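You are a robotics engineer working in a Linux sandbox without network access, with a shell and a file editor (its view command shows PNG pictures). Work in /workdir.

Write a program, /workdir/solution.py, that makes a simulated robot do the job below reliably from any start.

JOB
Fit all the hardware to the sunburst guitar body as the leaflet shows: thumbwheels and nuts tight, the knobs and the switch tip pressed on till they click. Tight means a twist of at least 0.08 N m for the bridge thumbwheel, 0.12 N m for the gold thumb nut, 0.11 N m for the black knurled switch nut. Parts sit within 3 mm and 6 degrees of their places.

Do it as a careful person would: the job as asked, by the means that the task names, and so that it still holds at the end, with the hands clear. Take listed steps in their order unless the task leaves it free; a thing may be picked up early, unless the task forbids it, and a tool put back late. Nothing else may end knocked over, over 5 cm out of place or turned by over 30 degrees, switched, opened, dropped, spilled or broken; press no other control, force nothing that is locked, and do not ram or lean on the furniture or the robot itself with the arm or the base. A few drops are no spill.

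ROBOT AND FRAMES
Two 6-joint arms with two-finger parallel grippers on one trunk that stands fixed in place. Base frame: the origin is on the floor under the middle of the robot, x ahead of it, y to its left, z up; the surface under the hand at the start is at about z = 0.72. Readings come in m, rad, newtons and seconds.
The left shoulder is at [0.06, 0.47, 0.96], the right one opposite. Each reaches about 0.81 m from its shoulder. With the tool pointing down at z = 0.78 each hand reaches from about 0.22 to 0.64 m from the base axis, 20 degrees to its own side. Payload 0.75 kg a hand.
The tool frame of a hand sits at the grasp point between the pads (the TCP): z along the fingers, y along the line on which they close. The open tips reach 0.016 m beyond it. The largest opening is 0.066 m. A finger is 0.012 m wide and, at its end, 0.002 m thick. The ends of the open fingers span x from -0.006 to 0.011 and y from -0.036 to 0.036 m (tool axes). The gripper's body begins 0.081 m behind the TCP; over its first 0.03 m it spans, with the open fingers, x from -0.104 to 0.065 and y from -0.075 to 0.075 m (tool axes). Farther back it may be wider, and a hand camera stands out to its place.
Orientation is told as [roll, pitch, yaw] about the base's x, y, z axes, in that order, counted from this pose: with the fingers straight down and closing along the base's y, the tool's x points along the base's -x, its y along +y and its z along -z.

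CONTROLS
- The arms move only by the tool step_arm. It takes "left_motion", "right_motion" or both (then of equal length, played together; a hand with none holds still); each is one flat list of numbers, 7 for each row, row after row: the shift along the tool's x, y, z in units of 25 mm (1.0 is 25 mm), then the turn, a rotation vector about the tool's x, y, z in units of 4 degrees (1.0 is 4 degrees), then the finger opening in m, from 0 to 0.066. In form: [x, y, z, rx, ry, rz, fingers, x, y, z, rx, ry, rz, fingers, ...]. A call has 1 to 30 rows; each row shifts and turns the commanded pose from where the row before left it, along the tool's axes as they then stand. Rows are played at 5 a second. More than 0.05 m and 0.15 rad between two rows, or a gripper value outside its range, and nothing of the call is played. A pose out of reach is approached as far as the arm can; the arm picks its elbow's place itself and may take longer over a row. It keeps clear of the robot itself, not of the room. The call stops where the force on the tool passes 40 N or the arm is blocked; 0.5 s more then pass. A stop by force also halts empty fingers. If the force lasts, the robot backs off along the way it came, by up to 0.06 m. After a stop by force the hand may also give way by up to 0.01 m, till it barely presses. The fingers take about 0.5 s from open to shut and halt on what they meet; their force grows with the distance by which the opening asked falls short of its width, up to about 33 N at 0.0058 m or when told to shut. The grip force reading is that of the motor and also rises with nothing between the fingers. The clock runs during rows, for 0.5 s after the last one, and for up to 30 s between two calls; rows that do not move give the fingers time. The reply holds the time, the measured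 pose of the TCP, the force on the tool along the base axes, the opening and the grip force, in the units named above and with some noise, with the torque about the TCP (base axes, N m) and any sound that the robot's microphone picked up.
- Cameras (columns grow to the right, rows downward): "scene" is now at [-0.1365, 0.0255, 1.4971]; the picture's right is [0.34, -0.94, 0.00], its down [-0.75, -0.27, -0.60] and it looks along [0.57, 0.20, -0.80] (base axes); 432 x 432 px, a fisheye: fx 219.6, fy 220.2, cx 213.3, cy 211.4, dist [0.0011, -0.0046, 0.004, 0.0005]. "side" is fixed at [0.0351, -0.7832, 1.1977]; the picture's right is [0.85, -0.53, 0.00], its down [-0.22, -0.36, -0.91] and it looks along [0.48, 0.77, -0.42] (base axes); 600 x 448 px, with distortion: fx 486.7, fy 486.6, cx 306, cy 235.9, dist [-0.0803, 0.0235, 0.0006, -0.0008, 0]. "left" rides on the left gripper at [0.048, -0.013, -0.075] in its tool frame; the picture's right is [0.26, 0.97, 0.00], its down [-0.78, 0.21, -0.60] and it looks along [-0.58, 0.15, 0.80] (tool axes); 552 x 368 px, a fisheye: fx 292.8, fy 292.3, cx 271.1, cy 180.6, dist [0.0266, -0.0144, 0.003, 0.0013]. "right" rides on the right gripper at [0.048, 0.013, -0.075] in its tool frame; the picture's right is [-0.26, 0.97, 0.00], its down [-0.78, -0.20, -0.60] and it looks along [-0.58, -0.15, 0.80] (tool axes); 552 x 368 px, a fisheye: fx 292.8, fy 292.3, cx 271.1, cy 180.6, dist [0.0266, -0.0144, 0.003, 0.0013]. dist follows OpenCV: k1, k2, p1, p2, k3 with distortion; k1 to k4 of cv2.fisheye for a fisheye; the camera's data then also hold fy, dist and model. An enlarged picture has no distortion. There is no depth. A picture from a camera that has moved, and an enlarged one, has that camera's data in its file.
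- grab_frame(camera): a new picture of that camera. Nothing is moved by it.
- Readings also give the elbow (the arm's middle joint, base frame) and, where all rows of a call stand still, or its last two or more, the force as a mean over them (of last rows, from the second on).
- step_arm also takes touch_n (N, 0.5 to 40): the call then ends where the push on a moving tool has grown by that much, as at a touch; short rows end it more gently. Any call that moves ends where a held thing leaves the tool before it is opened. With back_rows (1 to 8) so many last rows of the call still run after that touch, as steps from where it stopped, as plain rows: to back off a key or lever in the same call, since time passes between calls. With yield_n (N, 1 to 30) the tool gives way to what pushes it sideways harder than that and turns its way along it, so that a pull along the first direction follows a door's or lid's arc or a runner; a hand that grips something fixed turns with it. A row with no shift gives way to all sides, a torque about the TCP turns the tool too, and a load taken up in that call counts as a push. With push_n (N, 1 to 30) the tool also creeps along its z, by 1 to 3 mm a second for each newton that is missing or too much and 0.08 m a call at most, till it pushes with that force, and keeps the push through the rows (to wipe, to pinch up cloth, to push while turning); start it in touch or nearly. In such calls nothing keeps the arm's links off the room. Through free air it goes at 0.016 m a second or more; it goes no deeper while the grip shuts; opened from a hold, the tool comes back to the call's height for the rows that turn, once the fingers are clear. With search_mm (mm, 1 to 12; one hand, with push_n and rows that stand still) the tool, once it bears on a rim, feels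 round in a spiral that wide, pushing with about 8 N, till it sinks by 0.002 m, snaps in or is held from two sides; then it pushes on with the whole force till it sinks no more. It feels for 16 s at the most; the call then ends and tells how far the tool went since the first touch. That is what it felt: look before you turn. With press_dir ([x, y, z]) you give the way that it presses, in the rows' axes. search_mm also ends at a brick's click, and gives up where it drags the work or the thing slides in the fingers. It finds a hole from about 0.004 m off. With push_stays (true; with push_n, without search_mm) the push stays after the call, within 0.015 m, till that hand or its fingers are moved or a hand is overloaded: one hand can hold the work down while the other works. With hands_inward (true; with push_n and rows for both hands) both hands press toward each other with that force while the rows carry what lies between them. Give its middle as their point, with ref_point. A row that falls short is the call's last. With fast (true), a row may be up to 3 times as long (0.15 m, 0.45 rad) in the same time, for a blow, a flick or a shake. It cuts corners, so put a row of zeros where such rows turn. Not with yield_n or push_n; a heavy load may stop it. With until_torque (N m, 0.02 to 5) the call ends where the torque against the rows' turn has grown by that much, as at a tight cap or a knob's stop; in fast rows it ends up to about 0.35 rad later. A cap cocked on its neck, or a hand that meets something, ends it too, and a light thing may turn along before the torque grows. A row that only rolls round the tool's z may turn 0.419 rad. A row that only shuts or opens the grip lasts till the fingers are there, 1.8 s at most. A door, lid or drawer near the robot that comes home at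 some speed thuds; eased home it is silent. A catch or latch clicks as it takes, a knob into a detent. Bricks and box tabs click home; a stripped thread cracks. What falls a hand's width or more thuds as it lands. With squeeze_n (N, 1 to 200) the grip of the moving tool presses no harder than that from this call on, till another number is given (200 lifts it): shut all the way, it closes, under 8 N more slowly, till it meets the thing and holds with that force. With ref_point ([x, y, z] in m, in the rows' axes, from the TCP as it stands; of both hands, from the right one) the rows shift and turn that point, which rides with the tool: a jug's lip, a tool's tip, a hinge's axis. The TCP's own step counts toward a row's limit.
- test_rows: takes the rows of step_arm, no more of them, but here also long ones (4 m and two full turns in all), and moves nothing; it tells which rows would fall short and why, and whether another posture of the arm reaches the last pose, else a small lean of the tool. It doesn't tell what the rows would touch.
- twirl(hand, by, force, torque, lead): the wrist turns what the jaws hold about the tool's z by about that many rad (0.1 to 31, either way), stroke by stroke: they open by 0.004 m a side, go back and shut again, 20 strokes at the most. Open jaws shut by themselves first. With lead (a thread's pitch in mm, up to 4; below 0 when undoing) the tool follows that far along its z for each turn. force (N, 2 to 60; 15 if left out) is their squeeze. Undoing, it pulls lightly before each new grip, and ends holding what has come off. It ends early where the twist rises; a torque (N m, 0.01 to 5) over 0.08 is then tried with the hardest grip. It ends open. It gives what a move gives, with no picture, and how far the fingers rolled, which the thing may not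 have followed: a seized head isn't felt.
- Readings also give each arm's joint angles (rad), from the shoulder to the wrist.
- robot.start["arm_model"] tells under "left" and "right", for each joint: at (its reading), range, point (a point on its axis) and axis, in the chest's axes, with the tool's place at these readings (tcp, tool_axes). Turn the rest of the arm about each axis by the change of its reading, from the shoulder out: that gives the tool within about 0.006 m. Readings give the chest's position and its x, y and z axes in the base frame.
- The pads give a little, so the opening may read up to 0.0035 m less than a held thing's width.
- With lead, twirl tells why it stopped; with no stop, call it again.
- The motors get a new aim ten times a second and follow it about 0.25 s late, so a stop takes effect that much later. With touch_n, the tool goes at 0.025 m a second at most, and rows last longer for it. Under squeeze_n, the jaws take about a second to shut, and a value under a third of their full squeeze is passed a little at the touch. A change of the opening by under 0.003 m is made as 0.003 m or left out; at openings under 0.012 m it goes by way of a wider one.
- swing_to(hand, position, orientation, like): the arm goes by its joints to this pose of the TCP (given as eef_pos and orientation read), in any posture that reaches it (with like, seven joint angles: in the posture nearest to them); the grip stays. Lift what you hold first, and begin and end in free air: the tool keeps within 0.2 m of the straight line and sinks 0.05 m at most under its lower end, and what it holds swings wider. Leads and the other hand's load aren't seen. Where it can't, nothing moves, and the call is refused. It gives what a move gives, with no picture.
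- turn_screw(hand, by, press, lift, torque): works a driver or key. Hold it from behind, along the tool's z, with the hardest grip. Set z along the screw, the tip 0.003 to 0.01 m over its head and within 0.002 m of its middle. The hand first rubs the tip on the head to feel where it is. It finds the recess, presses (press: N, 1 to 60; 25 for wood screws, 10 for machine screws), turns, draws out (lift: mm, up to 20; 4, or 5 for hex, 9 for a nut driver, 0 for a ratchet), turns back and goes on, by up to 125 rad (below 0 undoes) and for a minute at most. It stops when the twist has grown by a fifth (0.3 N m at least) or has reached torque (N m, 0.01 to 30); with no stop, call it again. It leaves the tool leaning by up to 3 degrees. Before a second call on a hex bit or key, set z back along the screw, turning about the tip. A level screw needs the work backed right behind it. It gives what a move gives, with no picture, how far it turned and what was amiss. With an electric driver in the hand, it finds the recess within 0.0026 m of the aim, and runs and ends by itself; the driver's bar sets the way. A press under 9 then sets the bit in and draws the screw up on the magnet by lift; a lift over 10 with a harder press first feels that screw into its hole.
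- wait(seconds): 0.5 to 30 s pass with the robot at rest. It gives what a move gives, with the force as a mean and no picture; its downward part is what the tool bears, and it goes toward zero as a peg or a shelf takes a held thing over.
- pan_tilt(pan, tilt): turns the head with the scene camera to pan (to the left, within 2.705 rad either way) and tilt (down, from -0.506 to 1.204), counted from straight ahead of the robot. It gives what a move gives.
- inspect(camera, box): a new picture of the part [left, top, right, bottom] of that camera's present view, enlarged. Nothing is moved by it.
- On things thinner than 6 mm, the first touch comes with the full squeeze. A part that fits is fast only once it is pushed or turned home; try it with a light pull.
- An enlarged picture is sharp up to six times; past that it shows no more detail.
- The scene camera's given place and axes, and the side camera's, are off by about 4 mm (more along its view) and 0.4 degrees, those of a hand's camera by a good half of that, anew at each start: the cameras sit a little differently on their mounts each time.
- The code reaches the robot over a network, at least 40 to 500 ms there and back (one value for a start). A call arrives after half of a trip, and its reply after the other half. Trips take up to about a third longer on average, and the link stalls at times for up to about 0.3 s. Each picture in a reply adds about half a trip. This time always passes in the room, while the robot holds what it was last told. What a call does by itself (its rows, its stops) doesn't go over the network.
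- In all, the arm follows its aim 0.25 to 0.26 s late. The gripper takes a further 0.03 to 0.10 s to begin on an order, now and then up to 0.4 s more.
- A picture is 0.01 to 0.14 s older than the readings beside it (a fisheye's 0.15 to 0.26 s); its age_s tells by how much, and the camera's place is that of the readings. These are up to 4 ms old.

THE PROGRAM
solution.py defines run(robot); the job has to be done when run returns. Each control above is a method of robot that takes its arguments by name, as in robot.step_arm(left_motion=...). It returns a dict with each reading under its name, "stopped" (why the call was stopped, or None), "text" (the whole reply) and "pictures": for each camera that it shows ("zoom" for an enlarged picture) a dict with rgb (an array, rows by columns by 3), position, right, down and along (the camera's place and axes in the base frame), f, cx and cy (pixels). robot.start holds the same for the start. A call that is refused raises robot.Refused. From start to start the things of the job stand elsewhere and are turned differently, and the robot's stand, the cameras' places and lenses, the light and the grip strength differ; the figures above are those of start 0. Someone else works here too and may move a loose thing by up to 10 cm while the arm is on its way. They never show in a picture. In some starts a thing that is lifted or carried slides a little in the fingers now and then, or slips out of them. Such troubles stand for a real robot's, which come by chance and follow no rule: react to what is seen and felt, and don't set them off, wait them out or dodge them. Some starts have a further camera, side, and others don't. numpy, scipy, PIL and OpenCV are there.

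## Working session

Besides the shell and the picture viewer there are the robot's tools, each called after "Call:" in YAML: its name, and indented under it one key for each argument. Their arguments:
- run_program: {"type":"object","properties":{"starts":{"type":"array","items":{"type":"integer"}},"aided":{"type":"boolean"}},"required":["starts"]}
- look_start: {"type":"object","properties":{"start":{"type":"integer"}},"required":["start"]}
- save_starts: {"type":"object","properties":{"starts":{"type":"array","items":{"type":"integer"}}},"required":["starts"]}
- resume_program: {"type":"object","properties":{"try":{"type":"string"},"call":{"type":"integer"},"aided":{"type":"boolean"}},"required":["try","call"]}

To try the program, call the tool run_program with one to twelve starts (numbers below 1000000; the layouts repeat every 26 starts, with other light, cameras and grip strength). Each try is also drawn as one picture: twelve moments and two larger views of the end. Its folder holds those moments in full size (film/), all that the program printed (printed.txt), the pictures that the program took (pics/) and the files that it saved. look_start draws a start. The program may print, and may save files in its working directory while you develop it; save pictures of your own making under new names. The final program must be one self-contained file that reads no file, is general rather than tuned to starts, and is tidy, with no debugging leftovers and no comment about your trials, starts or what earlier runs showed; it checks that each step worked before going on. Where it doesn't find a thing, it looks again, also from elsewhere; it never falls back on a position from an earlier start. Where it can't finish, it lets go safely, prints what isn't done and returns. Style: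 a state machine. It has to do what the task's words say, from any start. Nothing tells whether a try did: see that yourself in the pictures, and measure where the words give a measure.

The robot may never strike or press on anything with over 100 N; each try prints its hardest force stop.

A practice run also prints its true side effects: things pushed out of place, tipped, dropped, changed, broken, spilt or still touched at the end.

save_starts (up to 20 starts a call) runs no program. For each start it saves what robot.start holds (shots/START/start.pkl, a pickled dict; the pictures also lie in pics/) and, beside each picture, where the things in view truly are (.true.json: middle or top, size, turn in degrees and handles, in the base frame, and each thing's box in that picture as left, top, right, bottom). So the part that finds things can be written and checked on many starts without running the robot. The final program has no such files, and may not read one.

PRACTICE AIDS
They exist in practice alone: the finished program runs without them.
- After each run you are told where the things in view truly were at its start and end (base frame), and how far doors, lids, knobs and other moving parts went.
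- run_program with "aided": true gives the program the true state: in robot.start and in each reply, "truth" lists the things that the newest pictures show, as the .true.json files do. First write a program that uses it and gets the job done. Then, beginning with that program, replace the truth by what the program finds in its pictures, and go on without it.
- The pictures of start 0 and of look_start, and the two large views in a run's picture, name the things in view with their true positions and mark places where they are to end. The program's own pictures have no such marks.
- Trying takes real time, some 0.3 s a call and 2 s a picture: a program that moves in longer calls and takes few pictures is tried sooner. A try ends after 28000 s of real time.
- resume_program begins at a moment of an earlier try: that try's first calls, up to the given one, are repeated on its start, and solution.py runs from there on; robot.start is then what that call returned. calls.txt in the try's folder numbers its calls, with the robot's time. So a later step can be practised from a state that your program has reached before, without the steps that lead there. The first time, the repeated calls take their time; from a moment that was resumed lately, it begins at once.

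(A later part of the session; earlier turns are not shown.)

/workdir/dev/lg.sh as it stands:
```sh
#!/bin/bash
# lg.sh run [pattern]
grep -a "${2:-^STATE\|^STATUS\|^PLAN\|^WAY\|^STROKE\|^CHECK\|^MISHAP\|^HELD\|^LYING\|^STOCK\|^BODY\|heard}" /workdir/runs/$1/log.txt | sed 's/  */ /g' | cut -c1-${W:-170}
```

```bash
cd /workdir && sed -n '/STATE INSERT switch nut/,/STATE SEARCH switch nut/p' runs/021_start36/log.txt | sed 's/  */ /g' | cut -c1-190; cat dev/v.py
```

```text
STATE INSERT switch nut tries 1 real 1497 cpu 54.2 pic 169
R t 670 rows 19 miss [ 0.1 -2. -4.5 -14.6 6. -9.3] F [-9.5 -7.8 0.2] Mz -0.02 gap 15.5 grip 32.8 
R t 672 rows 1 miss [ 0.2 -0.5 -1.5 -3. -1.2 -2.1] F [1.5 0.8 2.3] Mz 0.05 gap 15.5 grip 33.7 
picture 170 right 293 
 update 170 doubt 5.96 hw 0.65/341 body 0.56/513 fit 0.38/160 board 0.67/190 by [-0.8 -0.8 0.3] [-0.1 0.1 0.1]
picture 171 right 960 
 update 171 doubt 1.02 hw 0.72/1221 fit 0.42/541 body 0.00/162 by [-0.2 0.2 -0.1] [-0. -0. 0.]
 update 171 doubt 1.02 hw 0.71/1197 fit 0.42/541 by [-0.2 0.2 -0.1] [-0. -0. 0.]
 update 171 doubt 1.41 part 0.66/780 by [ 0. -0. -0.] [-0.2 0. 0. ]
STATUS xyz [ 1.2 -0. 27.3] axis [-0.3 0.1] yaw 89.7 q 0.792
R t 675 rows 4 miss [ 1. 0.1 -0.5 -1.6 -5.4 -2.3] F [1.2 0.2 3.1] Mz 0.06 gap 15.5 grip 33.4 
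picture 172 right 293 
 update 172 doubt 2.87 hw 0.60/321 body 0.52/456 board 0.63/121 by [-0. -0.4 -0.1] [-0. 0. -0.]
picture 173 right 1105 
 update 173 doubt 2 hw 0.77/1275 fit 0.76/194 by [-0.2 0.1 0.1] [-0. -0.1 0. ]
 update 173 doubt 1.57 part 0.63/871 by [-0. -0. -0.] [-0. 0. -0.]
STATUS xyz [ 1.3 0.3 14.5] axis [-0.3 0.1] yaw 89.9 q 0.773
R t 677 rows 2 miss [ 0.2 -0.2 -0.9 -2.4 -3.8 1.7] F [0.1 0.9 2.1] Mz 0.03 gap 15.5 grip 32.7 
R t 679 rows 5 touch [-0.1 -0.2 1.3 -1.5 -1.8 2. ] F [-4.9 -4.8 5.4] Mz 0.02 gap 15.5 grip 32.8 
picture 174 right 293 
 update 174 doubt 2.76 hw 0.40/151 body 0.53/454 fit 0.46/76 board 0.62/65 by [-0.1 -0.1 -0.5] [ 0. 0. -0.]
picture 175 right 1078 
 update 175 doubt 1.5 hw 0.52/976 fit 0.54/284 by [-0.2 0.2 -0. ] [-0. -0. 0.]
 update 175 doubt 1.55 part 0.23/766 by [0.2 0.1 0.3] [ 0. -0.2 -0. ]
 update 175 doubt 20.9 part 0.56/749 by [ 1.2 -0. -0.1] [-0. 0.2 -0. ]
 update 175 doubt 55.1 part 0.56/748 by [ 1.2 -0. -0.1] [-0. 0.2 -0. ]
STATUS xyz [0.3 0.9 8.1] axis [-0.1 0.3] yaw -89.9 q 0.674
R t 682 rows 2 miss [-0.2 0.5 -1.4 -0.6 -4.2 2. ] F [11.9 9.7 -4.2] Mz -0.04 gap 15.5 grip 32.6 
R t 684 rows 5 touch [ 0.2 0.9 2. -0.7 2.2 0.9] F [-10.6 -7.4 2.1] Mz -0.01 gap 15.5 grip 33.4 
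picture 176 right 293 
 update 176 doubt 3.8 hw 0.58/294 body 0.49/458 fit 0.39/76 board 0.63/73 by [-0.2 -0.4 0.1] [-0. 0. -0.]
picture 177 right 1078 
 update 177 doubt 1.51 hw 0.73/1119 fit 0.57/285 by [-0.2 0.1 0.1] [-0. -0. 0.]
 update 177 doubt 1.59 part 0.58/740 by [ 0. -0. 0.] [ 0. 0.2 -0. ]
 update 177 doubt 20.8 part 0.57/739 by [-0. 0. 0.1] [ 0.1 0.4 -0. ]
 update 177 doubt 55 part 0.57/739 by [-0. 0. 0.1] [ 0.1 0.4 -0. ]
STATUS xyz [0.4 1.2 8.2] axis [0.2 0.2] yaw -89.9 q 0.753
R t 686 rows 2 miss [ 0.3 -0. -0. 1. 6.1 -3.9] F [12.3 9. -2.5] Mz 0.02 gap 15.5 grip 33 
R t 688 rows 6 touch [0.4 0.6 1.8 0.8 1.9 1.7] F [-7.6 -6.1 3.5] Mz -0.08 gap 15.5 grip 33.5 
picture 178 right 293 
 update 178 doubt 3.12 hw 0.58/282 body 0.50/454 fit 0.45/76 board 0.62/64 by [-0. -0.2 -0.2] [ 0. 0. -0.]
picture 179 right 1089 
 update 179 doubt 1.47 hw 0.72/1093 fit 0.60/287 by [-0.1 0.1 0.1] [-0. -0. 0.]
 update 179 doubt 1.56 part 0.32/745 by [0.2 0. 0.2] [-0. -0.3 -0. ]
 update 179 doubt 21 part 0.56/747 by [0.7 0. 0.1] [-0.1 0.4 -0. ]
 update 179 doubt 55.6 part 0.56/747 by [ 0.7 -0. 0.1] [-0.1 0.4 -0. ]
STATUS xyz [0.5 1.4 8.4] axis [-0. 0.4] yaw -89.9 q 0.697
R t 691 rows 2 miss [ 0.9 -0.8 0.4 -3.7 2.8 3.7] F [11.1 9.4 -3.3] Mz 0.04 gap 15.5 grip 33.2 
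R t 693 rows 6 touch [-0.2 0.8 3.3 2.3 -3.6 4. ] F [ 8.1 6. -1.3] Mz 0.05 gap 3.7 grip 33 
MISHAP INSERT the part has left the fingers
STATE RECOVER switch nut tries 2 real 1602 cpu 55.9 pic 179
R t 694 rows 0 touch F [ 5.1 4.9 -2.3] Mz 0.01 gap 22.6 grip 0 
R t 696 rows 5 miss [-0.5 -0.1 0.1 1.1 1.2 0.3] F [ 2. 1.7 -3.7] Mz -0.04 gap 22.6 grip 0 
R t 701 rows 18 miss [-1.7 -0.8 1.6 -5.4 0.2 -0.2] F [ 9.3 10.8 -1. ] Mz -0.05 gap 65.7 grip 0 
R t 702 rows 1 miss [ 0.6 0.5 -0.4 8.6 0.5 2.6] F [1.1 0.5 2. ] Mz 0.03 gap 65.7 grip 0.1 
STATE CHECK switch nut tries 2 real 1613 cpu 55.9 pic 179
picture 180 right 293 
 update 180 doubt 5.26 body 0.46/1493 hw 0.71/282 board 0.78/340 by [-0.5 0.6 -0.2] [-0.1 -0. -0.2]
picture 181 right 1310 
 update 181 doubt 1.39 hw 0.48/833 fit 0.80/172 body 0.00/283 by [-0.3 -0.1 -0. ] [ 0. -0. -0.]
 update 181 doubt 1.39 hw 0.48/833 fit 0.80/172 by [-0.3 -0.1 -0. ] [ 0. -0. -0.]
 update 181 doubt 3.12 part 0.60/717 by [ 0.1 0.2 -5.3] [-2.4 -0.2 -0. ]
CHECK switch nut seen True q 0.927 xyz [-0.1 -0.2 2.2] axis [ 0.2 -2.3] yaw 2.26e-09 fastened False
STATE REGRIP switch nut tries 3 real 1618 cpu 56.2 pic 181
PLAN switch nut right from body [ 86.1 -91.1 2.2] lean 2.35 cost 7.79 9.54 tilt 28 exact True skew 0 gap 24.3 arc 114
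R t 708 rows 16 miss [ 2. 1. -3.9 -1.9 2.3 -3.5] F [ 4.4 2.5 -0.1] Mz 0.03 gap 24.5 grip 0 
R t 709 rows 1 miss [-0.5 -1.5 2.8 -2.4 0. 0.4] F [ 9.2 6.1 -2.5] Mz 0.04 gap 24.5 grip 0 
picture 182 right 293 
 update 182 doubt 5.15 hw 0.68/311 body 0.48/556 fit 0.51/298 board 0.71/349 by [-0.4 -0.4 0.6] [-0.1 0. 0.2]
R t 712 rows 5 miss [-1.2 -0.7 -0.5 -0. 2.3 0.1] F [-2.6 -1.3 2.1] Mz 0.07 gap 24.5 grip 0 
picture 183 right 1276 
 update 183 doubt 16.3 hw 0.57/1539 fit 0.76/447 body 0.00/106 by [-0.4 0.3 -0.4] [-0. 0.1 0. ]
 update 183 doubt 16.3 hw 0.57/1539 fit 0.76/447 by [-0.4 0.3 -0.4] [-0. 0.1 0. ]
 update 183 doubt 3.46 part 0.46/1003 by [-0. -0. -0.2] [ 0.8 -0.1 0. ]
 update 183 doubt 28.6 part 0.54/1154 by [0. 0.7 0.8] [ 3.9 -0.5 0. ]
grasp miss [-1. -0.9 9. ]
R t 714 rows 2 miss [ 0.4 2.1 2. 3.4 -4.2 0.9] F [-7.9 -6.5 1.1] Mz 0.03 gap 24.5 grip 0.1 
R t 715 rows 1 miss [-0.3 0.5 0.6 -0.1 -2. 2.9] F [11.7 8.3 -3.8] Mz 0.02 gap 24.5 grip 0.2 
picture 184 right 1319 
 update 184 doubt 16.1 hw 0.49/1426 fit 0.81/489 by [-0.1 0.2 -0.1] [ 0. 0. -0.]
 update 184 doubt 2.81 part 0.53/1217 by [0. 0.3 0.1] [-0.1 -0. 0. ]
 update 184 doubt 35.2 part 0.53/1217 by [0. 0.3 0.1] [-0.1 0. 0. ]
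grasp miss [-0.3 0.5 0.6]
R t 717 rows 0 touch F [2.6 2.7 0. ] Mz 0.00 gap 3.7 grip 32.7 
MISHAP REGRIP the fingers closed on 4 mm, not on 16 mm
STATE RECOVER switch nut tries 4 real 1641 cpu 57.1 pic 184
R t 718 rows 0 touch F [ 6.1 5. -2.8] Mz 0.01 gap 22.6 grip 0.1 
R t 720 rows 5 miss [ 0.1 0.4 0.9 0.8 -0.2 0.2] F [ 1.4 0.8 -3.3] Mz -0.10 gap 22.6 grip 0 
STATE CHECK switch nut tries 4 real 1646 cpu 57.1 pic 184
picture 185 right 293 
 update 185 doubt 8.37 hw 0.75/318 body 0.49/560 fit 0.51/262 board 0.75/349 by [-0.2 -0.7 0.6] [-0. -0. 0.]
picture 186 right 1082 
 update 186 doubt 1.22 hw 0.73/1381 fit 0.74/357 body 0.00/286 by [-0.1 0.1 0. ] [-0. -0. -0.]
 update 186 doubt 1.22 hw 0.74/1381 fit 0.76/357 by [-0.1 0.1 0. ] [-0. -0. -0.]
 update 186 doubt 8.93 part 0.53/988 by [-0. -0.3 0.3] [ 0.7 -0.1 0. ]
 update 186 doubt 21 part 0.53/987 by [-0. -0.4 0.2] [0.8 0.5 0. ]
 update 186 doubt 55.5 part 0.52/986 by [-0.1 -0.5 0.1] [ 0.8 0.6 -0. ]
CHECK switch nut seen True q 0.773 xyz [-0.2 -1.1 3. ] axis [0.8 2.2] yaw 0.0218 fastened False
STATE SEARCH switch nut tries 5 real 1651 cpu 57.6 pic 186
import sys,cv2,glob,numpy as np,pickle
run=sys.argv[1]; ims=[]
raw=len(sys.argv)>3
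for n in sys.argv[2].split(','):
    if raw:
        d=pickle.load(open('/workdir/runs/%s/v/%04d.pkl'%(run,int(n)),'rb'))[0]; im=cv2.imdecode(d['png'],1)[...,::-1]
        im=np.ascontiguousarray((255*(im/255.)**.75).astype(np.uint8)); cv2.putText(im,n,(3,14),0,.5,(0,255,255),1)
    else:
        im=cv2.imread(glob.glob('/workdir/runs/%s/o/%04d_*'%(run,int(n)))[0])
    s=500/max(im.shape[:2]); im=cv2.resize(im,None,fx=s,fy=s,interpolation=cv2.INTER_AREA if s<1 else cv2.INTER_CUBIC)
    c=np.zeros((500,500,3),np.uint8); c[:im.shape[0],:im.shape[1]]=im; ims.append(c)
k=min(3,len(ims))
while len(ims)%k: ims.append(np.zeros((500,500,3),np.uint8))
cv2.imwrite('/tmp/m1.png',np.vstack([np.hstack(ims[i:i+k]) for i in range(0,len(ims),k)]))
```

```bash
cd /workdir && python3 dev/v.py 021_start36 177,179,181,184,186,189 && grep -n "switch nut\|switch tip\|washer" -A7 src/d_models.py | head -90
```

```text
281:    Kind("washer", ring_nut_shape(17, 1.6, 5.9, CREAM, CREAM), 17, 17, 1.6, 0.3),
282-    Kind("black knob", knob_shape(DARK), 11.9, 11.9, 15.2, 3, leans=(90, 180)),
283-    Kind("amber knob", knob_shape(AMBER), 11.9, 11.9, 15.2, 3, leans=(90, 180)),
284-    Kind("jack", jack_shape(), 11, 11, 28, 21.2, 15, leans=(77.5, 180)),
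285-    Kind("thumb nut", cap_nut_shape(), 7.9, 7.9, 12, 2, leans=(90, 180)),
286:    Kind("switch nut", ring_nut_shape(8.15, 6, 5.8, DARK, DARK), 8.15, 8.15, 6, 1.3, leans=(90,)),
287-    Kind("thumbwheel", ring_nut_shape(9.05, 6.1, 2.8, None, STEEL), 9.05, 9.05, 6.1, 1.3, leans=(90,)),
288:    Kind("switch tip", tip_shape(), 5, 5, 17, 3, leans=(90,)))}
289-COUNTS = {name: 1 + (name in ("pickup ring", "black knob", "amber knob", "thumb nut", "thumbwheel")) for name in KINDS}
290-
291-
292-class Part:
293-    """A piece of hardware. Its pose is kept in the frame of what bears it: board, body or a hand."""
294-
295-    def __init__(self, kind, parent, local, find):
```

View /tmp/m1.png

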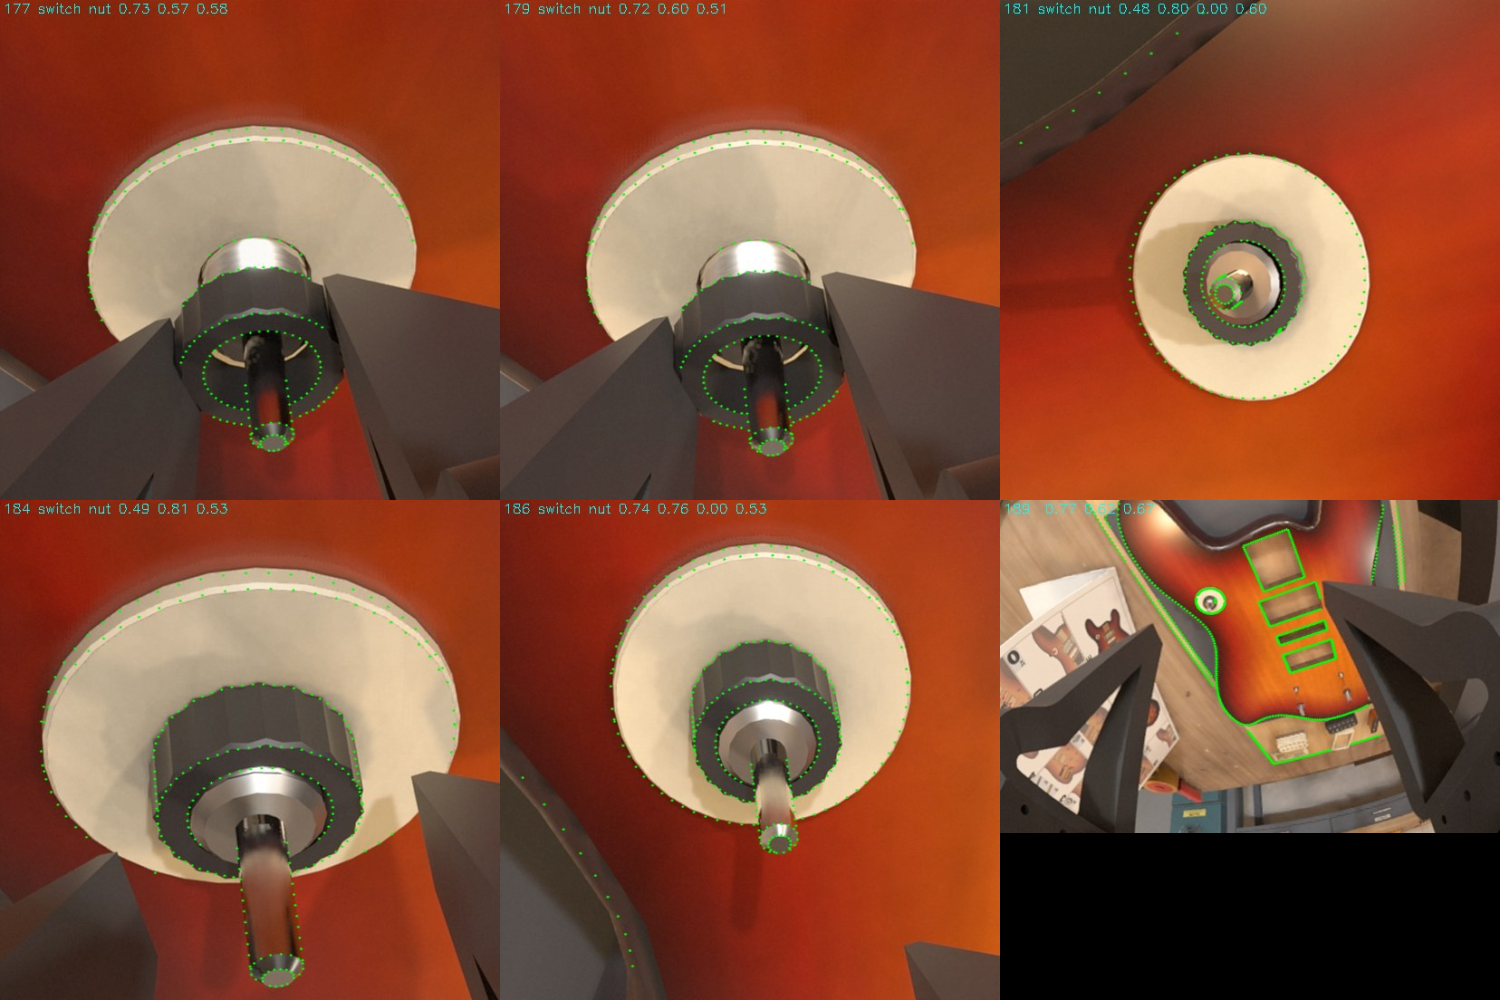

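```bash
cd /workdir && for s in 29 32; do echo == $s; W=140 dev/lg.sh 021_start$s | sed -n '/STATE INSERT switch nut/,/STATE PLAN switch tip/p' | sed 's/ real .*//' ; done
```

```text
== 29
STATE INSERT switch nut tries 2
STATUS xyz [-3. -4.8 28.4] axis [2.5 0.6] yaw -6.58 q 0.837
STATUS xyz [-0.6 -1.8 13.7] axis [-0.2 0.3] yaw -6.47 q 0.817
STATUS xyz [ 0. -0.4 7.9] axis [0.1 0.1] yaw -6.02 q 0.835
STROKE 65.4 of 66 free turns 0.18 strain 0 z 7.22 seen [7.4 7.4]
STATE RELEASE switch nut tries 2
STATE CHECK switch nut tries 2
CHECK switch nut seen True q 0.711 xyz [ 0.3 -0.2 8.3] axis [-0. -0.5] yaw -6.02 fastened False
STATE REGRIP switch nut tries 3
PLAN switch nut left from body [ 86.5 -91.1 8.3] lean 0.542 cost 13.9 16.7 tilt 40 exact True skew 0 gap 24.3 arc 66
STATE SCREW switch nut tries 3
STROKE 65.6 of 66 free turns 0.36 strain 0 z 7.04 seen [7.4 7.4]
MISHAP SCREW the hand is held up
STATE RECOVER switch nut tries 4
STATE CHECK switch nut tries 4
CHECK switch nut seen True q 0.918 xyz [-0.9 -0. 8.3] axis [ 1. -0.1] yaw -6.02 fastened False
STATE REGRIP switch nut tries 5
PLAN switch nut left from body [ 85.3 -90.9 8.3] lean 0.964 cost 13.8 16.7 tilt 40 exact True skew 0 gap 24.3 arc 66
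STATE SCREW switch nut tries 5
STROKE 65.7 of 66 free turns 0.55 strain 0 z 6.85 seen [7.4 7.4]
STROKE 65.7 of 66 free turns 0.73 strain 0 z 6.67 seen [7.4 7.4]
STROKE 65.7 of 66 free turns 0.91 strain 0 z 6.49 seen [7.4 7.4 7.2]
STROKE 65.8 of 66 free turns 1.09 strain 0 z 6.31 seen [7.4 7.4 7.2]
STROKE 66.2 of 66 free turns 1.28 strain 0 z 6.63 seen [7.4 7.2 6.9]
STROKE 65.8 of 66 free turns 1.46 strain 0 z 6.45 seen [7.4 7.2 6.9]
STROKE 66.4 of 66 free turns 1.65 strain 0 z 6.26 seen [7.4 7.2 6.9]
MISHAP SCREW the fingers closed on 1 mm, not on 16 mm
STATE RECOVER switch nut tries 6
STATE CHECK switch nut tries 6
CHECK switch nut seen True q 0.826 xyz [-0.2 0.2 6. ] axis [0.5 0.3] yaw 0.000115 fastened False
STATE REGRIP switch nut tries 7
PLAN switch nut left from body [ 86. -90.7 6. ] lean 0.581 cost 11.9 16.7 tilt 40 exact True skew 0 gap 24.3 arc 84
STATE SCREW switch nut tries 7
STROKE 83.2 of 84 free turns 1.88 strain 0 z 6.03 seen [7.4 7.2 6.9]
STROKE 84.2 of 84 free turns 2.11 strain 0 z 5.80 seen [7.4 7.2 6.9]
STROKE 84.1 of 84 free turns 2.34 strain 0 z 5.65 seen [7.2 6.9 5.9]
STROKE 84.2 of 84 lost turns 2.58 strain 0 z 5.42 seen [7.2 6.9 5.9]
MISHAP SCREW the part has left the fingers
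STATE RECOVER switch nut tries 8
STATE CHECK switch nut tries 8
CHECK switch nut seen True q 0.641 xyz [-0.2 0.2 5.8] axis [-0.2 -0.5] yaw 0.00164 fastened False
STATE REGRIP switch nut tries 9
PLAN switch nut left from body [ 86. -90.7 5.8] lean 0.535 cost 10.8 16.7 tilt 34 exact True skew 0 gap 24.3 arc 84
MISHAP REGRIP the hand is held up
STATE RECOVER switch nut tries 10
STATE CHECK switch nut tries 10
CHECK switch nut seen True q 0.851 xyz [-0.4 0.2 5.1] axis [ 0.4 -0.1] yaw 0.00336 fastened False
STATE REGRIP switch nut tries 11
PLAN switch nut left from body [ 85.8 -90.7 5.1] lean 0.368 cost 10.7 16.7 tilt 34 exact True skew 0 gap 24.3 arc 84
STATE SCREW switch nut tries 11
STROKE 83.5 of 84 free turns 2.81 strain 0 z 5.19 seen [7.2 6.9 5.9]
STROKE 83.4 of 84 free turns 3.04 strain 0 z 4.96 seen [7.2 6.9 5.9]
STROKE 83.8 of 84 free turns 3.27 strain 0 z 4.72 seen [6.9 5.9 4.4]
STROKE 84.2 of 84 free turns 3.51 strain 0 z 4.49 seen [6.9 5.9 4.4]
STROKE 84.3 of 84 lost turns 3.74 strain 0 z 3.69 seen [5.9 4.4 3.4]
MISHAP SCREW the part has left the fingers
STATE RECOVER switch nut tries 12
STATE CHECK switch nut tries 12
CHECK switch nut seen True q 0.686 xyz [-0. 0. 4.7] axis [ 0.2 -0.8] yaw -0.000149 fastened False
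STATE REGRIP switch nut tries 13
PLAN switch nut left from body [ 86.2 -90.9 4.7] lean 0.859 cost 10.3 16.7 tilt 34 exact True skew 0 gap 24.3 arc 96
MISHAP REGRIP the hand is held up
STATE RECOVER switch nut tries 14
STATE CHECK switch nut tries 14
CHECK switch nut seen True q 0.886 xyz [-0.2 -0. 4.8] axis [0.6 0.2] yaw -2.7e-05 fastened False
STATE REGRIP switch nut tries 15
PLAN switch nut left from body [ 86. -90.9 4.8] lean 0.64 cost 10.2 16.7 tilt 34 exact True skew 0 gap 24.3 arc 96
STATE SCREW switch nut tries 15
STROKE 95.6 of 96 free turns 4.01 strain 0 z 3.42 seen [5.9 4.4 3.4]
STROKE 95.4 of 96 free turns 4.27 strain 0 z 3.16 seen [5.9 4.4 3.4]
STROKE 95.6 of 96 free turns 4.54 strain 0 z 2.89 seen [4.4 3.4 3.9]
STROKE 96.8 of 96 free turns 4.81 strain 0 z 2.62 seen [4.4 3.4 3.9]
STROKE 96.1 of 96 free turns 5.07 strain 0 z 3.03 seen [3.4 3.9 3.4]
STROKE 95.8 of 96 free turns 5.34 strain 0 z 2.76 seen [3.4 3.9 3.4]
STROKE 55.4 of 55 free turns 5.49 strain 0 z 2.61 seen [3.9 3.4 2.9]
STROKE 55.1 of 55 free turns 5.65 strain 0 z 2.45 seen [3.9 3.4 2.9]
STROKE 55.2 of 55 free turns 5.80 strain 0 z 2.30 seen [3.9 3.4 2.9]
STROKE 54.9 of 55 free turns 5.95 strain 0 z 2.30 seen [3.4 2.9 2.5]
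STROKE 55.2 of 55 free turns 6.11 strain 0 z 2.30 seen [3.4 2.9 2.5]
STROKE 55.1 of 55 free turns 6.26 strain 0 z 2.30 seen [3.4 2.9 2.5]
STROKE 54.5 of 55 free turns 6.41 strain 0 z 2.30 seen [2.9 2.5 2. ]
STROKE 17.9 of 55 stiff turns 6.46 strain 1 z 2.30 seen [2.9 2.5 2. ]
STROKE 40.5 of 40 lost turns 6.57 strain 2 z 2.30 seen [2.9 2.5 2. ]
MISHAP SCREW the part has left the fingers
STATE RECOVER switch nut tries 16
STATE CHECK switch nut tries 16
CHECK switch nut seen True q 0.725 xyz [-0.2 0.3 2.4] axis [ 1. -0.8] yaw -2.29e-06 fastened False
STATE REGRIP switch nut tries 17
PLAN switch nut left from body [ 86. -90.6 2.4] lean 1.33 cost 11 16.7 tilt 34 exact True skew 0 gap 24.3 arc 102
STATE SCREW switch nut tries 17
STROKE 39 of 40 free turns 6.68 strain 2.34 z 2.30 seen [2.9 2.5 2. ]
STROKE 12.6 of 40 stiff turns 6.72 strain 3.34 z 2.07 seen [2.5 2. 2.1]
STATE CHECK switch nut tries 17
CHECK switch nut seen True q 0.844 xyz [-0.3 0.1 2.1] axis [1.2 0.3] yaw -0.000461 fastened True
STATE NEXT switch nut tries 17
STATE PLAN switch tip tries 0
== 32
STATE INSERT switch nut tries 1
STATUS xyz [-0.3 3. 24.3] axis [ 0.5 -0.3] yaw 65.9 q 0.814
STATUS xyz [-0.7 -0.6 15.8] axis [-0.3 -0.3] yaw 65.7 q 0.815
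STATUS xyz [-0.2 -1.4 9.1] axis [-0.1 0.1] yaw 66.2 q 0.789
STATUS xyz [1.6 2.2 9.8] axis [-0.2 -0.4] yaw 66.2 q 0.732
STATUS xyz [ 0. -0. 7.8] axis [0.1 0.1] yaw 66.2 q 0.831
STROKE 54 of 54 free turns 0.15 strain 0 z 7.25 seen [7.4 7.4]
STATE RELEASE switch nut tries 1
STATE CHECK switch nut tries 1
CHECK switch nut seen True q 0.825 xyz [-0. 0.1 8. ] axis [0.2 0.1] yaw 66.2 fastened False
STATE REGRIP switch nut tries 2
PLAN switch nut right from body [ 86.2 -90.8 8. ] lean 0.261 cost 17.4 21.5 tilt 46 exact True skew 0 gap 24.3 arc 54
STATE SCREW switch nut tries 2
STROKE 54 of 54 free turns 0.30 strain 0 z 7.10 seen [7.4 7.4]
STROKE 53.9 of 54 free turns 0.45 strain 0 z 6.95 seen [7.4 7.4]
STROKE 54.2 of 54 free turns 0.60 strain 0 z 6.80 seen [7.4 7.4]
STROKE 53.9 of 54 free turns 0.75 strain 0 z 6.65 seen [7.4 7.4 7.3]
STROKE 54.1 of 54 free turns 0.90 strain 0 z 6.50 seen [7.4 7.4 7.3]
STROKE 54.1 of 54 free turns 1.05 strain 0 z 6.35 seen [7.4 7.4 7.3]
STROKE 53.6 of 54 free turns 1.20 strain 0 z 6.72 seen [7.4 7.3 6.9]
STROKE 53.6 of 54 free turns 1.35 strain 0 z 6.57 seen [7.4 7.3 6.9]
STROKE 53.3 of 54 free turns 1.50 strain 0 z 6.42 seen [7.4 7.3 6.9]
STROKE 53.9 of 54 free turns 1.65 strain 0 z 6.28 seen [7.3 6.9 6.4]
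STROKE 54.1 of 54 free turns 1.80 strain 0 z 6.13 seen [7.3 6.9 6.4]
STROKE 53.5 of 54 free turns 1.94 strain 0 z 5.98 seen [7.3 6.9 6.4]
STROKE 53.8 of 54 free turns 2.09 strain 0 z 5.85 seen [6.9 6.4 6. ]
STROKE 54.1 of 54 free turns 2.24 strain 0 z 5.70 seen [6.9 6.4 6. ]
STROKE 54.2 of 54 free turns 2.40 strain 0 z 5.54 seen [6.9 6.4 6. ]
STROKE 53.8 of 54 free turns 2.54 strain 0 z 5.40 seen [6.4 6. 5.6]
STROKE 54 of 54 free turns 2.69 strain 0 z 5.25 seen [6.4 6. 5.6]
STROKE 53.5 of 54 lost turns 2.84 strain 0 z 5.10 seen [6.4 6. 5.6]
MISHAP SCREW the part has left the fingers
STATE RECOVER switch nut tries 3
STATE CHECK switch nut tries 3
CHECK switch nut seen True q 0.861 xyz [-0.1 0.1 5.1] axis [0.1 0.3] yaw 4.2e-06 fastened False
STATE REGRIP switch nut tries 4
PLAN switch nut right from body [ 86.1 -90.8 5.1] lean 0.288 cost 15.3 21.5 tilt 46 exact True skew 0 gap 24.3 arc 66
STATE SCREW switch nut tries 4
STROKE 65.8 of 66 free turns 3.03 strain 0 z 4.92 seen [6.4 6. 5.6]
STROKE 66.3 of 66 free turns 3.21 strain 0 z 4.74 seen [6.4 6. 5.6]
STROKE 65.4 of 66 free turns 3.39 strain 0 z 4.56 seen [6. 5.6 4.7]
STROKE 65.6 of 66 free turns 3.57 strain 0 z 4.37 seen [6. 5.6 4.7]
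STROKE 65.6 of 66 free turns 3.76 strain 0 z 4.19 seen [5.6 4.7 4.3]
STROKE 66.1 of 66 free turns 3.94 strain 0 z 4.01 seen [5.6 4.7 4.3]
STROKE 66.5 of 66 free turns 4.12 strain 0 z 3.79 seen [4.7 4.3 4. ]
STROKE 65.9 of 66 free turns 4.31 strain 0 z 3.61 seen [4.7 4.3 4. ]
STROKE 66.1 of 66 free turns 4.49 strain 0 z 3.43 seen [4.3 4. 3.7]
STROKE 65.9 of 66 free turns 4.67 strain 0 z 3.24 seen [4.3 4. 3.7]
STROKE 65.7 of 66 free turns 4.86 strain 0 z 3.15 seen [4. 3.7 3.4]
STROKE 65.8 of 66 free turns 5.04 strain 0 z 2.96 seen [4. 3.7 3.4]
STROKE 66.4 of 66 free turns 5.22 strain 0 z 2.80 seen [3.7 3.4 3. ]
STROKE 63.6 of 63.2 free turns 5.40 strain 0 z 2.63 seen [3.7 3.4 3. ]
STROKE 55 of 55 free turns 5.55 strain 0 z 2.52 seen [3.4 3. 2.8]
STROKE 54.8 of 55 free turns 5.71 strain 0 z 2.36 seen [3.4 3. 2.8]
STROKE 54.3 of 55 free turns 5.86 strain 0 z 2.27 seen [3.4 3. 2.8]
STROKE 55.1 of 55 free turns 6.01 strain 0 z 2.30 seen [3. 2.8 2.7]
STROKE 54 of 55 free turns 6.16 strain 0 z 2.30 seen [3. 2.8 2.7]
STROKE 54.9 of 55 lost turns 6.31 strain 1 z 2.30 seen [3. 2.8 2.7]
MISHAP SCREW the part has left the fingers
STATE RECOVER switch nut tries 5
STATE CHECK switch nut tries 5
CHECK switch nut seen True q 0.834 xyz [-0.2 0. 2.2] axis [0.8 0.6] yaw -4.88e-05 fastened False
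STATE REGRIP switch nut tries 6
PLAN switch nut right from body [ 86. -90.9 2.2] lean 1.01 cost 15.6 21.5 tilt 40 exact True skew 0 gap 24.3 arc 66
STATE SCREW switch nut tries 6
STROKE 2.47 of 40 stiff turns 6.32 strain 2 z 2.30 seen [3. 2.8 2.7]
STROKE 15.2 of 40 stiff turns 6.36 strain 3 z 2.30 seen [3. 2.8 2.7]
STATE CHECK switch nut tries 6
CHECK switch nut seen True q 0.885 xyz [-0. 0. 2.] axis [0.6 0.7] yaw 5.29e-05 fastened True
STATE NEXT switch nut tries 6
STATE PLAN switch tip tries 0
```

```bash
cd /workdir && ls runs/021_start36 | head -20; tail -n 12 runs/021_start36/printed.txt | cut -c1-400; grep -c . runs/021_start36/calls.txt
```

```text
calls.txt
film
film.png
log.txt
o
pics
printed.txt
solution.py
v
Fitted: amber knob
Fitted: amber knob
Fitted: black knob
Fitted: black knob
Fitted: jack
Fitted: washer
switch nut: the part has left the fingers
switch nut: the fingers closed on 4 mm, not on 16 mm
Not done: switch nut, switch tip
switch tip: stopped in row 3 (right hand): the force on the tool passed its limit at 40 N (the readings are from after the stop); the commanded pose is now the measured one
Fitted: switch tip
All the hardware is fitted.
756
```

```bash
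cd /workdir && for s in 39 30; do echo == $s; W=170 dev/lg.sh 021_start$s | sed -n '/STATE PLAN switch nut/,/STATE PLAN switch tip/p' | sed 's/ real .*//' | grep -v "^STROKE.*free" ; done
```

```text
== 39
STATE PLAN switch nut tries 0
PLAN switch nut right from board [ -7.7 -372.9 -0. ] lean 0.18 cost 0.373 7.15 tilt 15 exact True skew 0 gap 28.3 arc 0
STATE PICK switch nut tries 1
LYING switch nut board True 0.766 [-1.1 0.6 1.5 3.4 0.3 0.1]
STATE CARRY switch nut tries 1
STATUS xyz [ -99.6 -288.7 -13.5] axis [0.1 0.5] yaw 5.96 q 0.691
HELD 15.7 [ 0.3 -0. -0.1 18.6 0.5 -5. ] 0.691
WAY goal 6.56 0 [ 86.2 -90.9 7.4]
STATE INSERT switch nut tries 1
STATUS xyz [ 0.2 -2.6 22.7] axis [0.2 0.2] yaw -89.8 q 0.716
MISHAP INSERT the hand is held up
STATE RECOVER switch nut tries 2
STATE CARRY switch nut tries 2
STATUS xyz [ 3.1 0.9 63.7] axis [-1.2 -0.1] yaw 89.7 q 0.725
HELD 15.7 [-0. -0. -0.1 5.4 2.4 -1.4] 0.725
WAY goal 6.77 0 [ 86.2 -90.9 7.4]
STATE INSERT switch nut tries 2
STATUS xyz [-2.3 -2.8 21.8] axis [0.6 0.5] yaw 83.7 q 0.671
MISHAP INSERT stopped in row 5 (right hand): the force on the tool passed its limit at 40 N (the readings are from after the stop); the commanded pose is now the measured
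STATE RECOVER switch nut tries 3
STATE CARRY switch nut tries 3
STATUS xyz [ 0.9 -2.1 46.2] axis [-0.6 0.2] yaw 84 q 0.733
HELD 15.7 [-0. -0. 0.1 5.7 4.7 -1.4] 0.733
WAY goal 6.45 0 [ 86.2 -90.9 7.4]
STATE INSERT switch nut tries 3
STATUS xyz [-2.2 1.4 29.6] axis [-0.2 0.1] yaw -90 q 0.731
STATUS xyz [ 2.5 0.9 15.4] axis [0.1 0.1] yaw -89.9 q 0.761
STATUS xyz [-0.6 0. 7.9] axis [0.2 0.2] yaw 90 q 0.721
STATE RELEASE switch nut tries 3
STATE CHECK switch nut tries 3
CHECK switch nut seen True q 0.815 xyz [-0.5 0.3 8.4] axis [0.4 0. ] yaw 90 fastened False
STATE REGRIP switch nut tries 4
PLAN switch nut right from body [ 85.7 -90.6 8.4] lean 0.415 cost 6.29 7.15 tilt 22 exact True skew 0 gap 24.3 arc 132
STATE SCREW switch nut tries 4
== 30
STATE PLAN switch nut tries 0
PLAN switch nut right from board [ 19.4 -344.1 0. ] lean 1.06 cost 2.99 14.8 tilt 40 exact True skew 0 gap 28.3 arc 0
STATE PICK switch nut tries 1
LYING switch nut board True 0.827 [-0.1 2.1 0.8 0.5 12.4 -0.1]
STATE CARRY switch nut tries 1
STATUS xyz [ -88.8 -269.2 -12.4] axis [0.1 0.7] yaw 73.4 q 0.808
HELD 15.8 [-1.7 -0.1 -0.3 4.2 -7.2 -3.5] 0.808
WAY goal 11.8 0 [ 86.2 -90.9 7.4]
STATE INSERT switch nut tries 1
STATUS xyz [ 2.6 -0.9 27.5] axis [-0.2 0.3] yaw 66 q 0.748
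STATUS xyz [ 0.4 -0.4 13.6] axis [-0.2 -0.1] yaw 66.3 q 0.706
STATUS xyz [ 0.6 -0. 8.1] axis [-0. 0.3] yaw 66 q 0.718
STATE RELEASE switch nut tries 1
STATE CHECK switch nut tries 1
CHECK switch nut seen True q 0.805 xyz [ 0.4 -0.1 7.6] axis [ 0.2 -0.3] yaw 66 fastened False
STATE REGRIP switch nut tries 2
PLAN switch nut right from body [ 86.6 -91. 7.6] lean 0.32 cost 11.7 14.8 tilt 40 exact True skew 0 gap 24.3 arc 84
MISHAP REGRIP the hand is held up
STATE RECOVER switch nut tries 3
STATE CHECK switch nut tries 3
CHECK switch nut seen True q 0.817 xyz [-0. -0.1 7.9] axis [-0.1 0.6] yaw 66 fastened False
STATE REGRIP switch nut tries 4
PLAN switch nut right from body [ 86.2 -91. 7.9] lean 0.615 cost 11.7 14.8 tilt 40 exact True skew 0 gap 24.3 arc 84
MISHAP REGRIP the fingers do not get round the part
STATE RECOVER switch nut tries 5
STATE CHECK switch nut tries 5
CHECK switch nut seen True q 0.797 xyz [0.1 0.1 7.8] axis [-0.1 0.8] yaw 66 fastened False
STATE SEARCH switch nut tries 6
STOCK 19 amber knob boa [-180 -274 -4] 33 q0.95; switch tip boa [-139 -296 5] 89 q0.69; cream pickup boa [113 289 1] 0 q0.54; pickup ring boa [116 400 0] 1 q0.47; black k
STOCK 19 amber knob boa [-180 -274 -4] 33 q0.95; switch tip boa [-139 -296 5] 89 q0.69; cream pickup boa [113 289 1] 0 q0.54; pickup ring boa [116 400 0] 1 q0.47; black k
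STOCK 18 cream pickup boa [113 289 1] 0 q0.62; amber knob boa [-180 -274 -4] 33 q0.72; pickup ring boa [116 400 0] 1 q0.47; switch tip boa [-138 -296 5] 89 q0.50
STOCK 19 amber knob boa [-181 -274 -4] 32 q0.88; cream pickup boa [113 289 1] 0 q0.62; bridge boa [ 48 -287 1] 1 q0.58; switch tip boa [-138 -296 5] 89 q0.77; jack boa [ 
STOCK 19 amber knob boa [-181 -274 -4] 32 q0.88; bridge boa [ 48 -287 1] 1 q0.58; switch tip boa [-138 -296 5] 89 q0.77; jack boa [ 91 -442 0] 0 q0.60; black knob boa [-1
STOCK 19 amber knob boa [-181 -274 -4] 32 q0.88; bridge boa [ 48 -287 1] 1 q0.58; switch tip boa [-138 -296 5] 89 q0.77; jack boa [ 91 -442 0] 0 q0.60; cream pickup boa [
STOCK 19 amber knob boa [-181 -275 -4] 32 q0.73; bridge boa [ 48 -287 1] 1 q0.58; jack boa [ 91 -442 0] 0 q0.60; cream pickup boa [113 289 1] 0 q0.52; pickup ring boa [11
```

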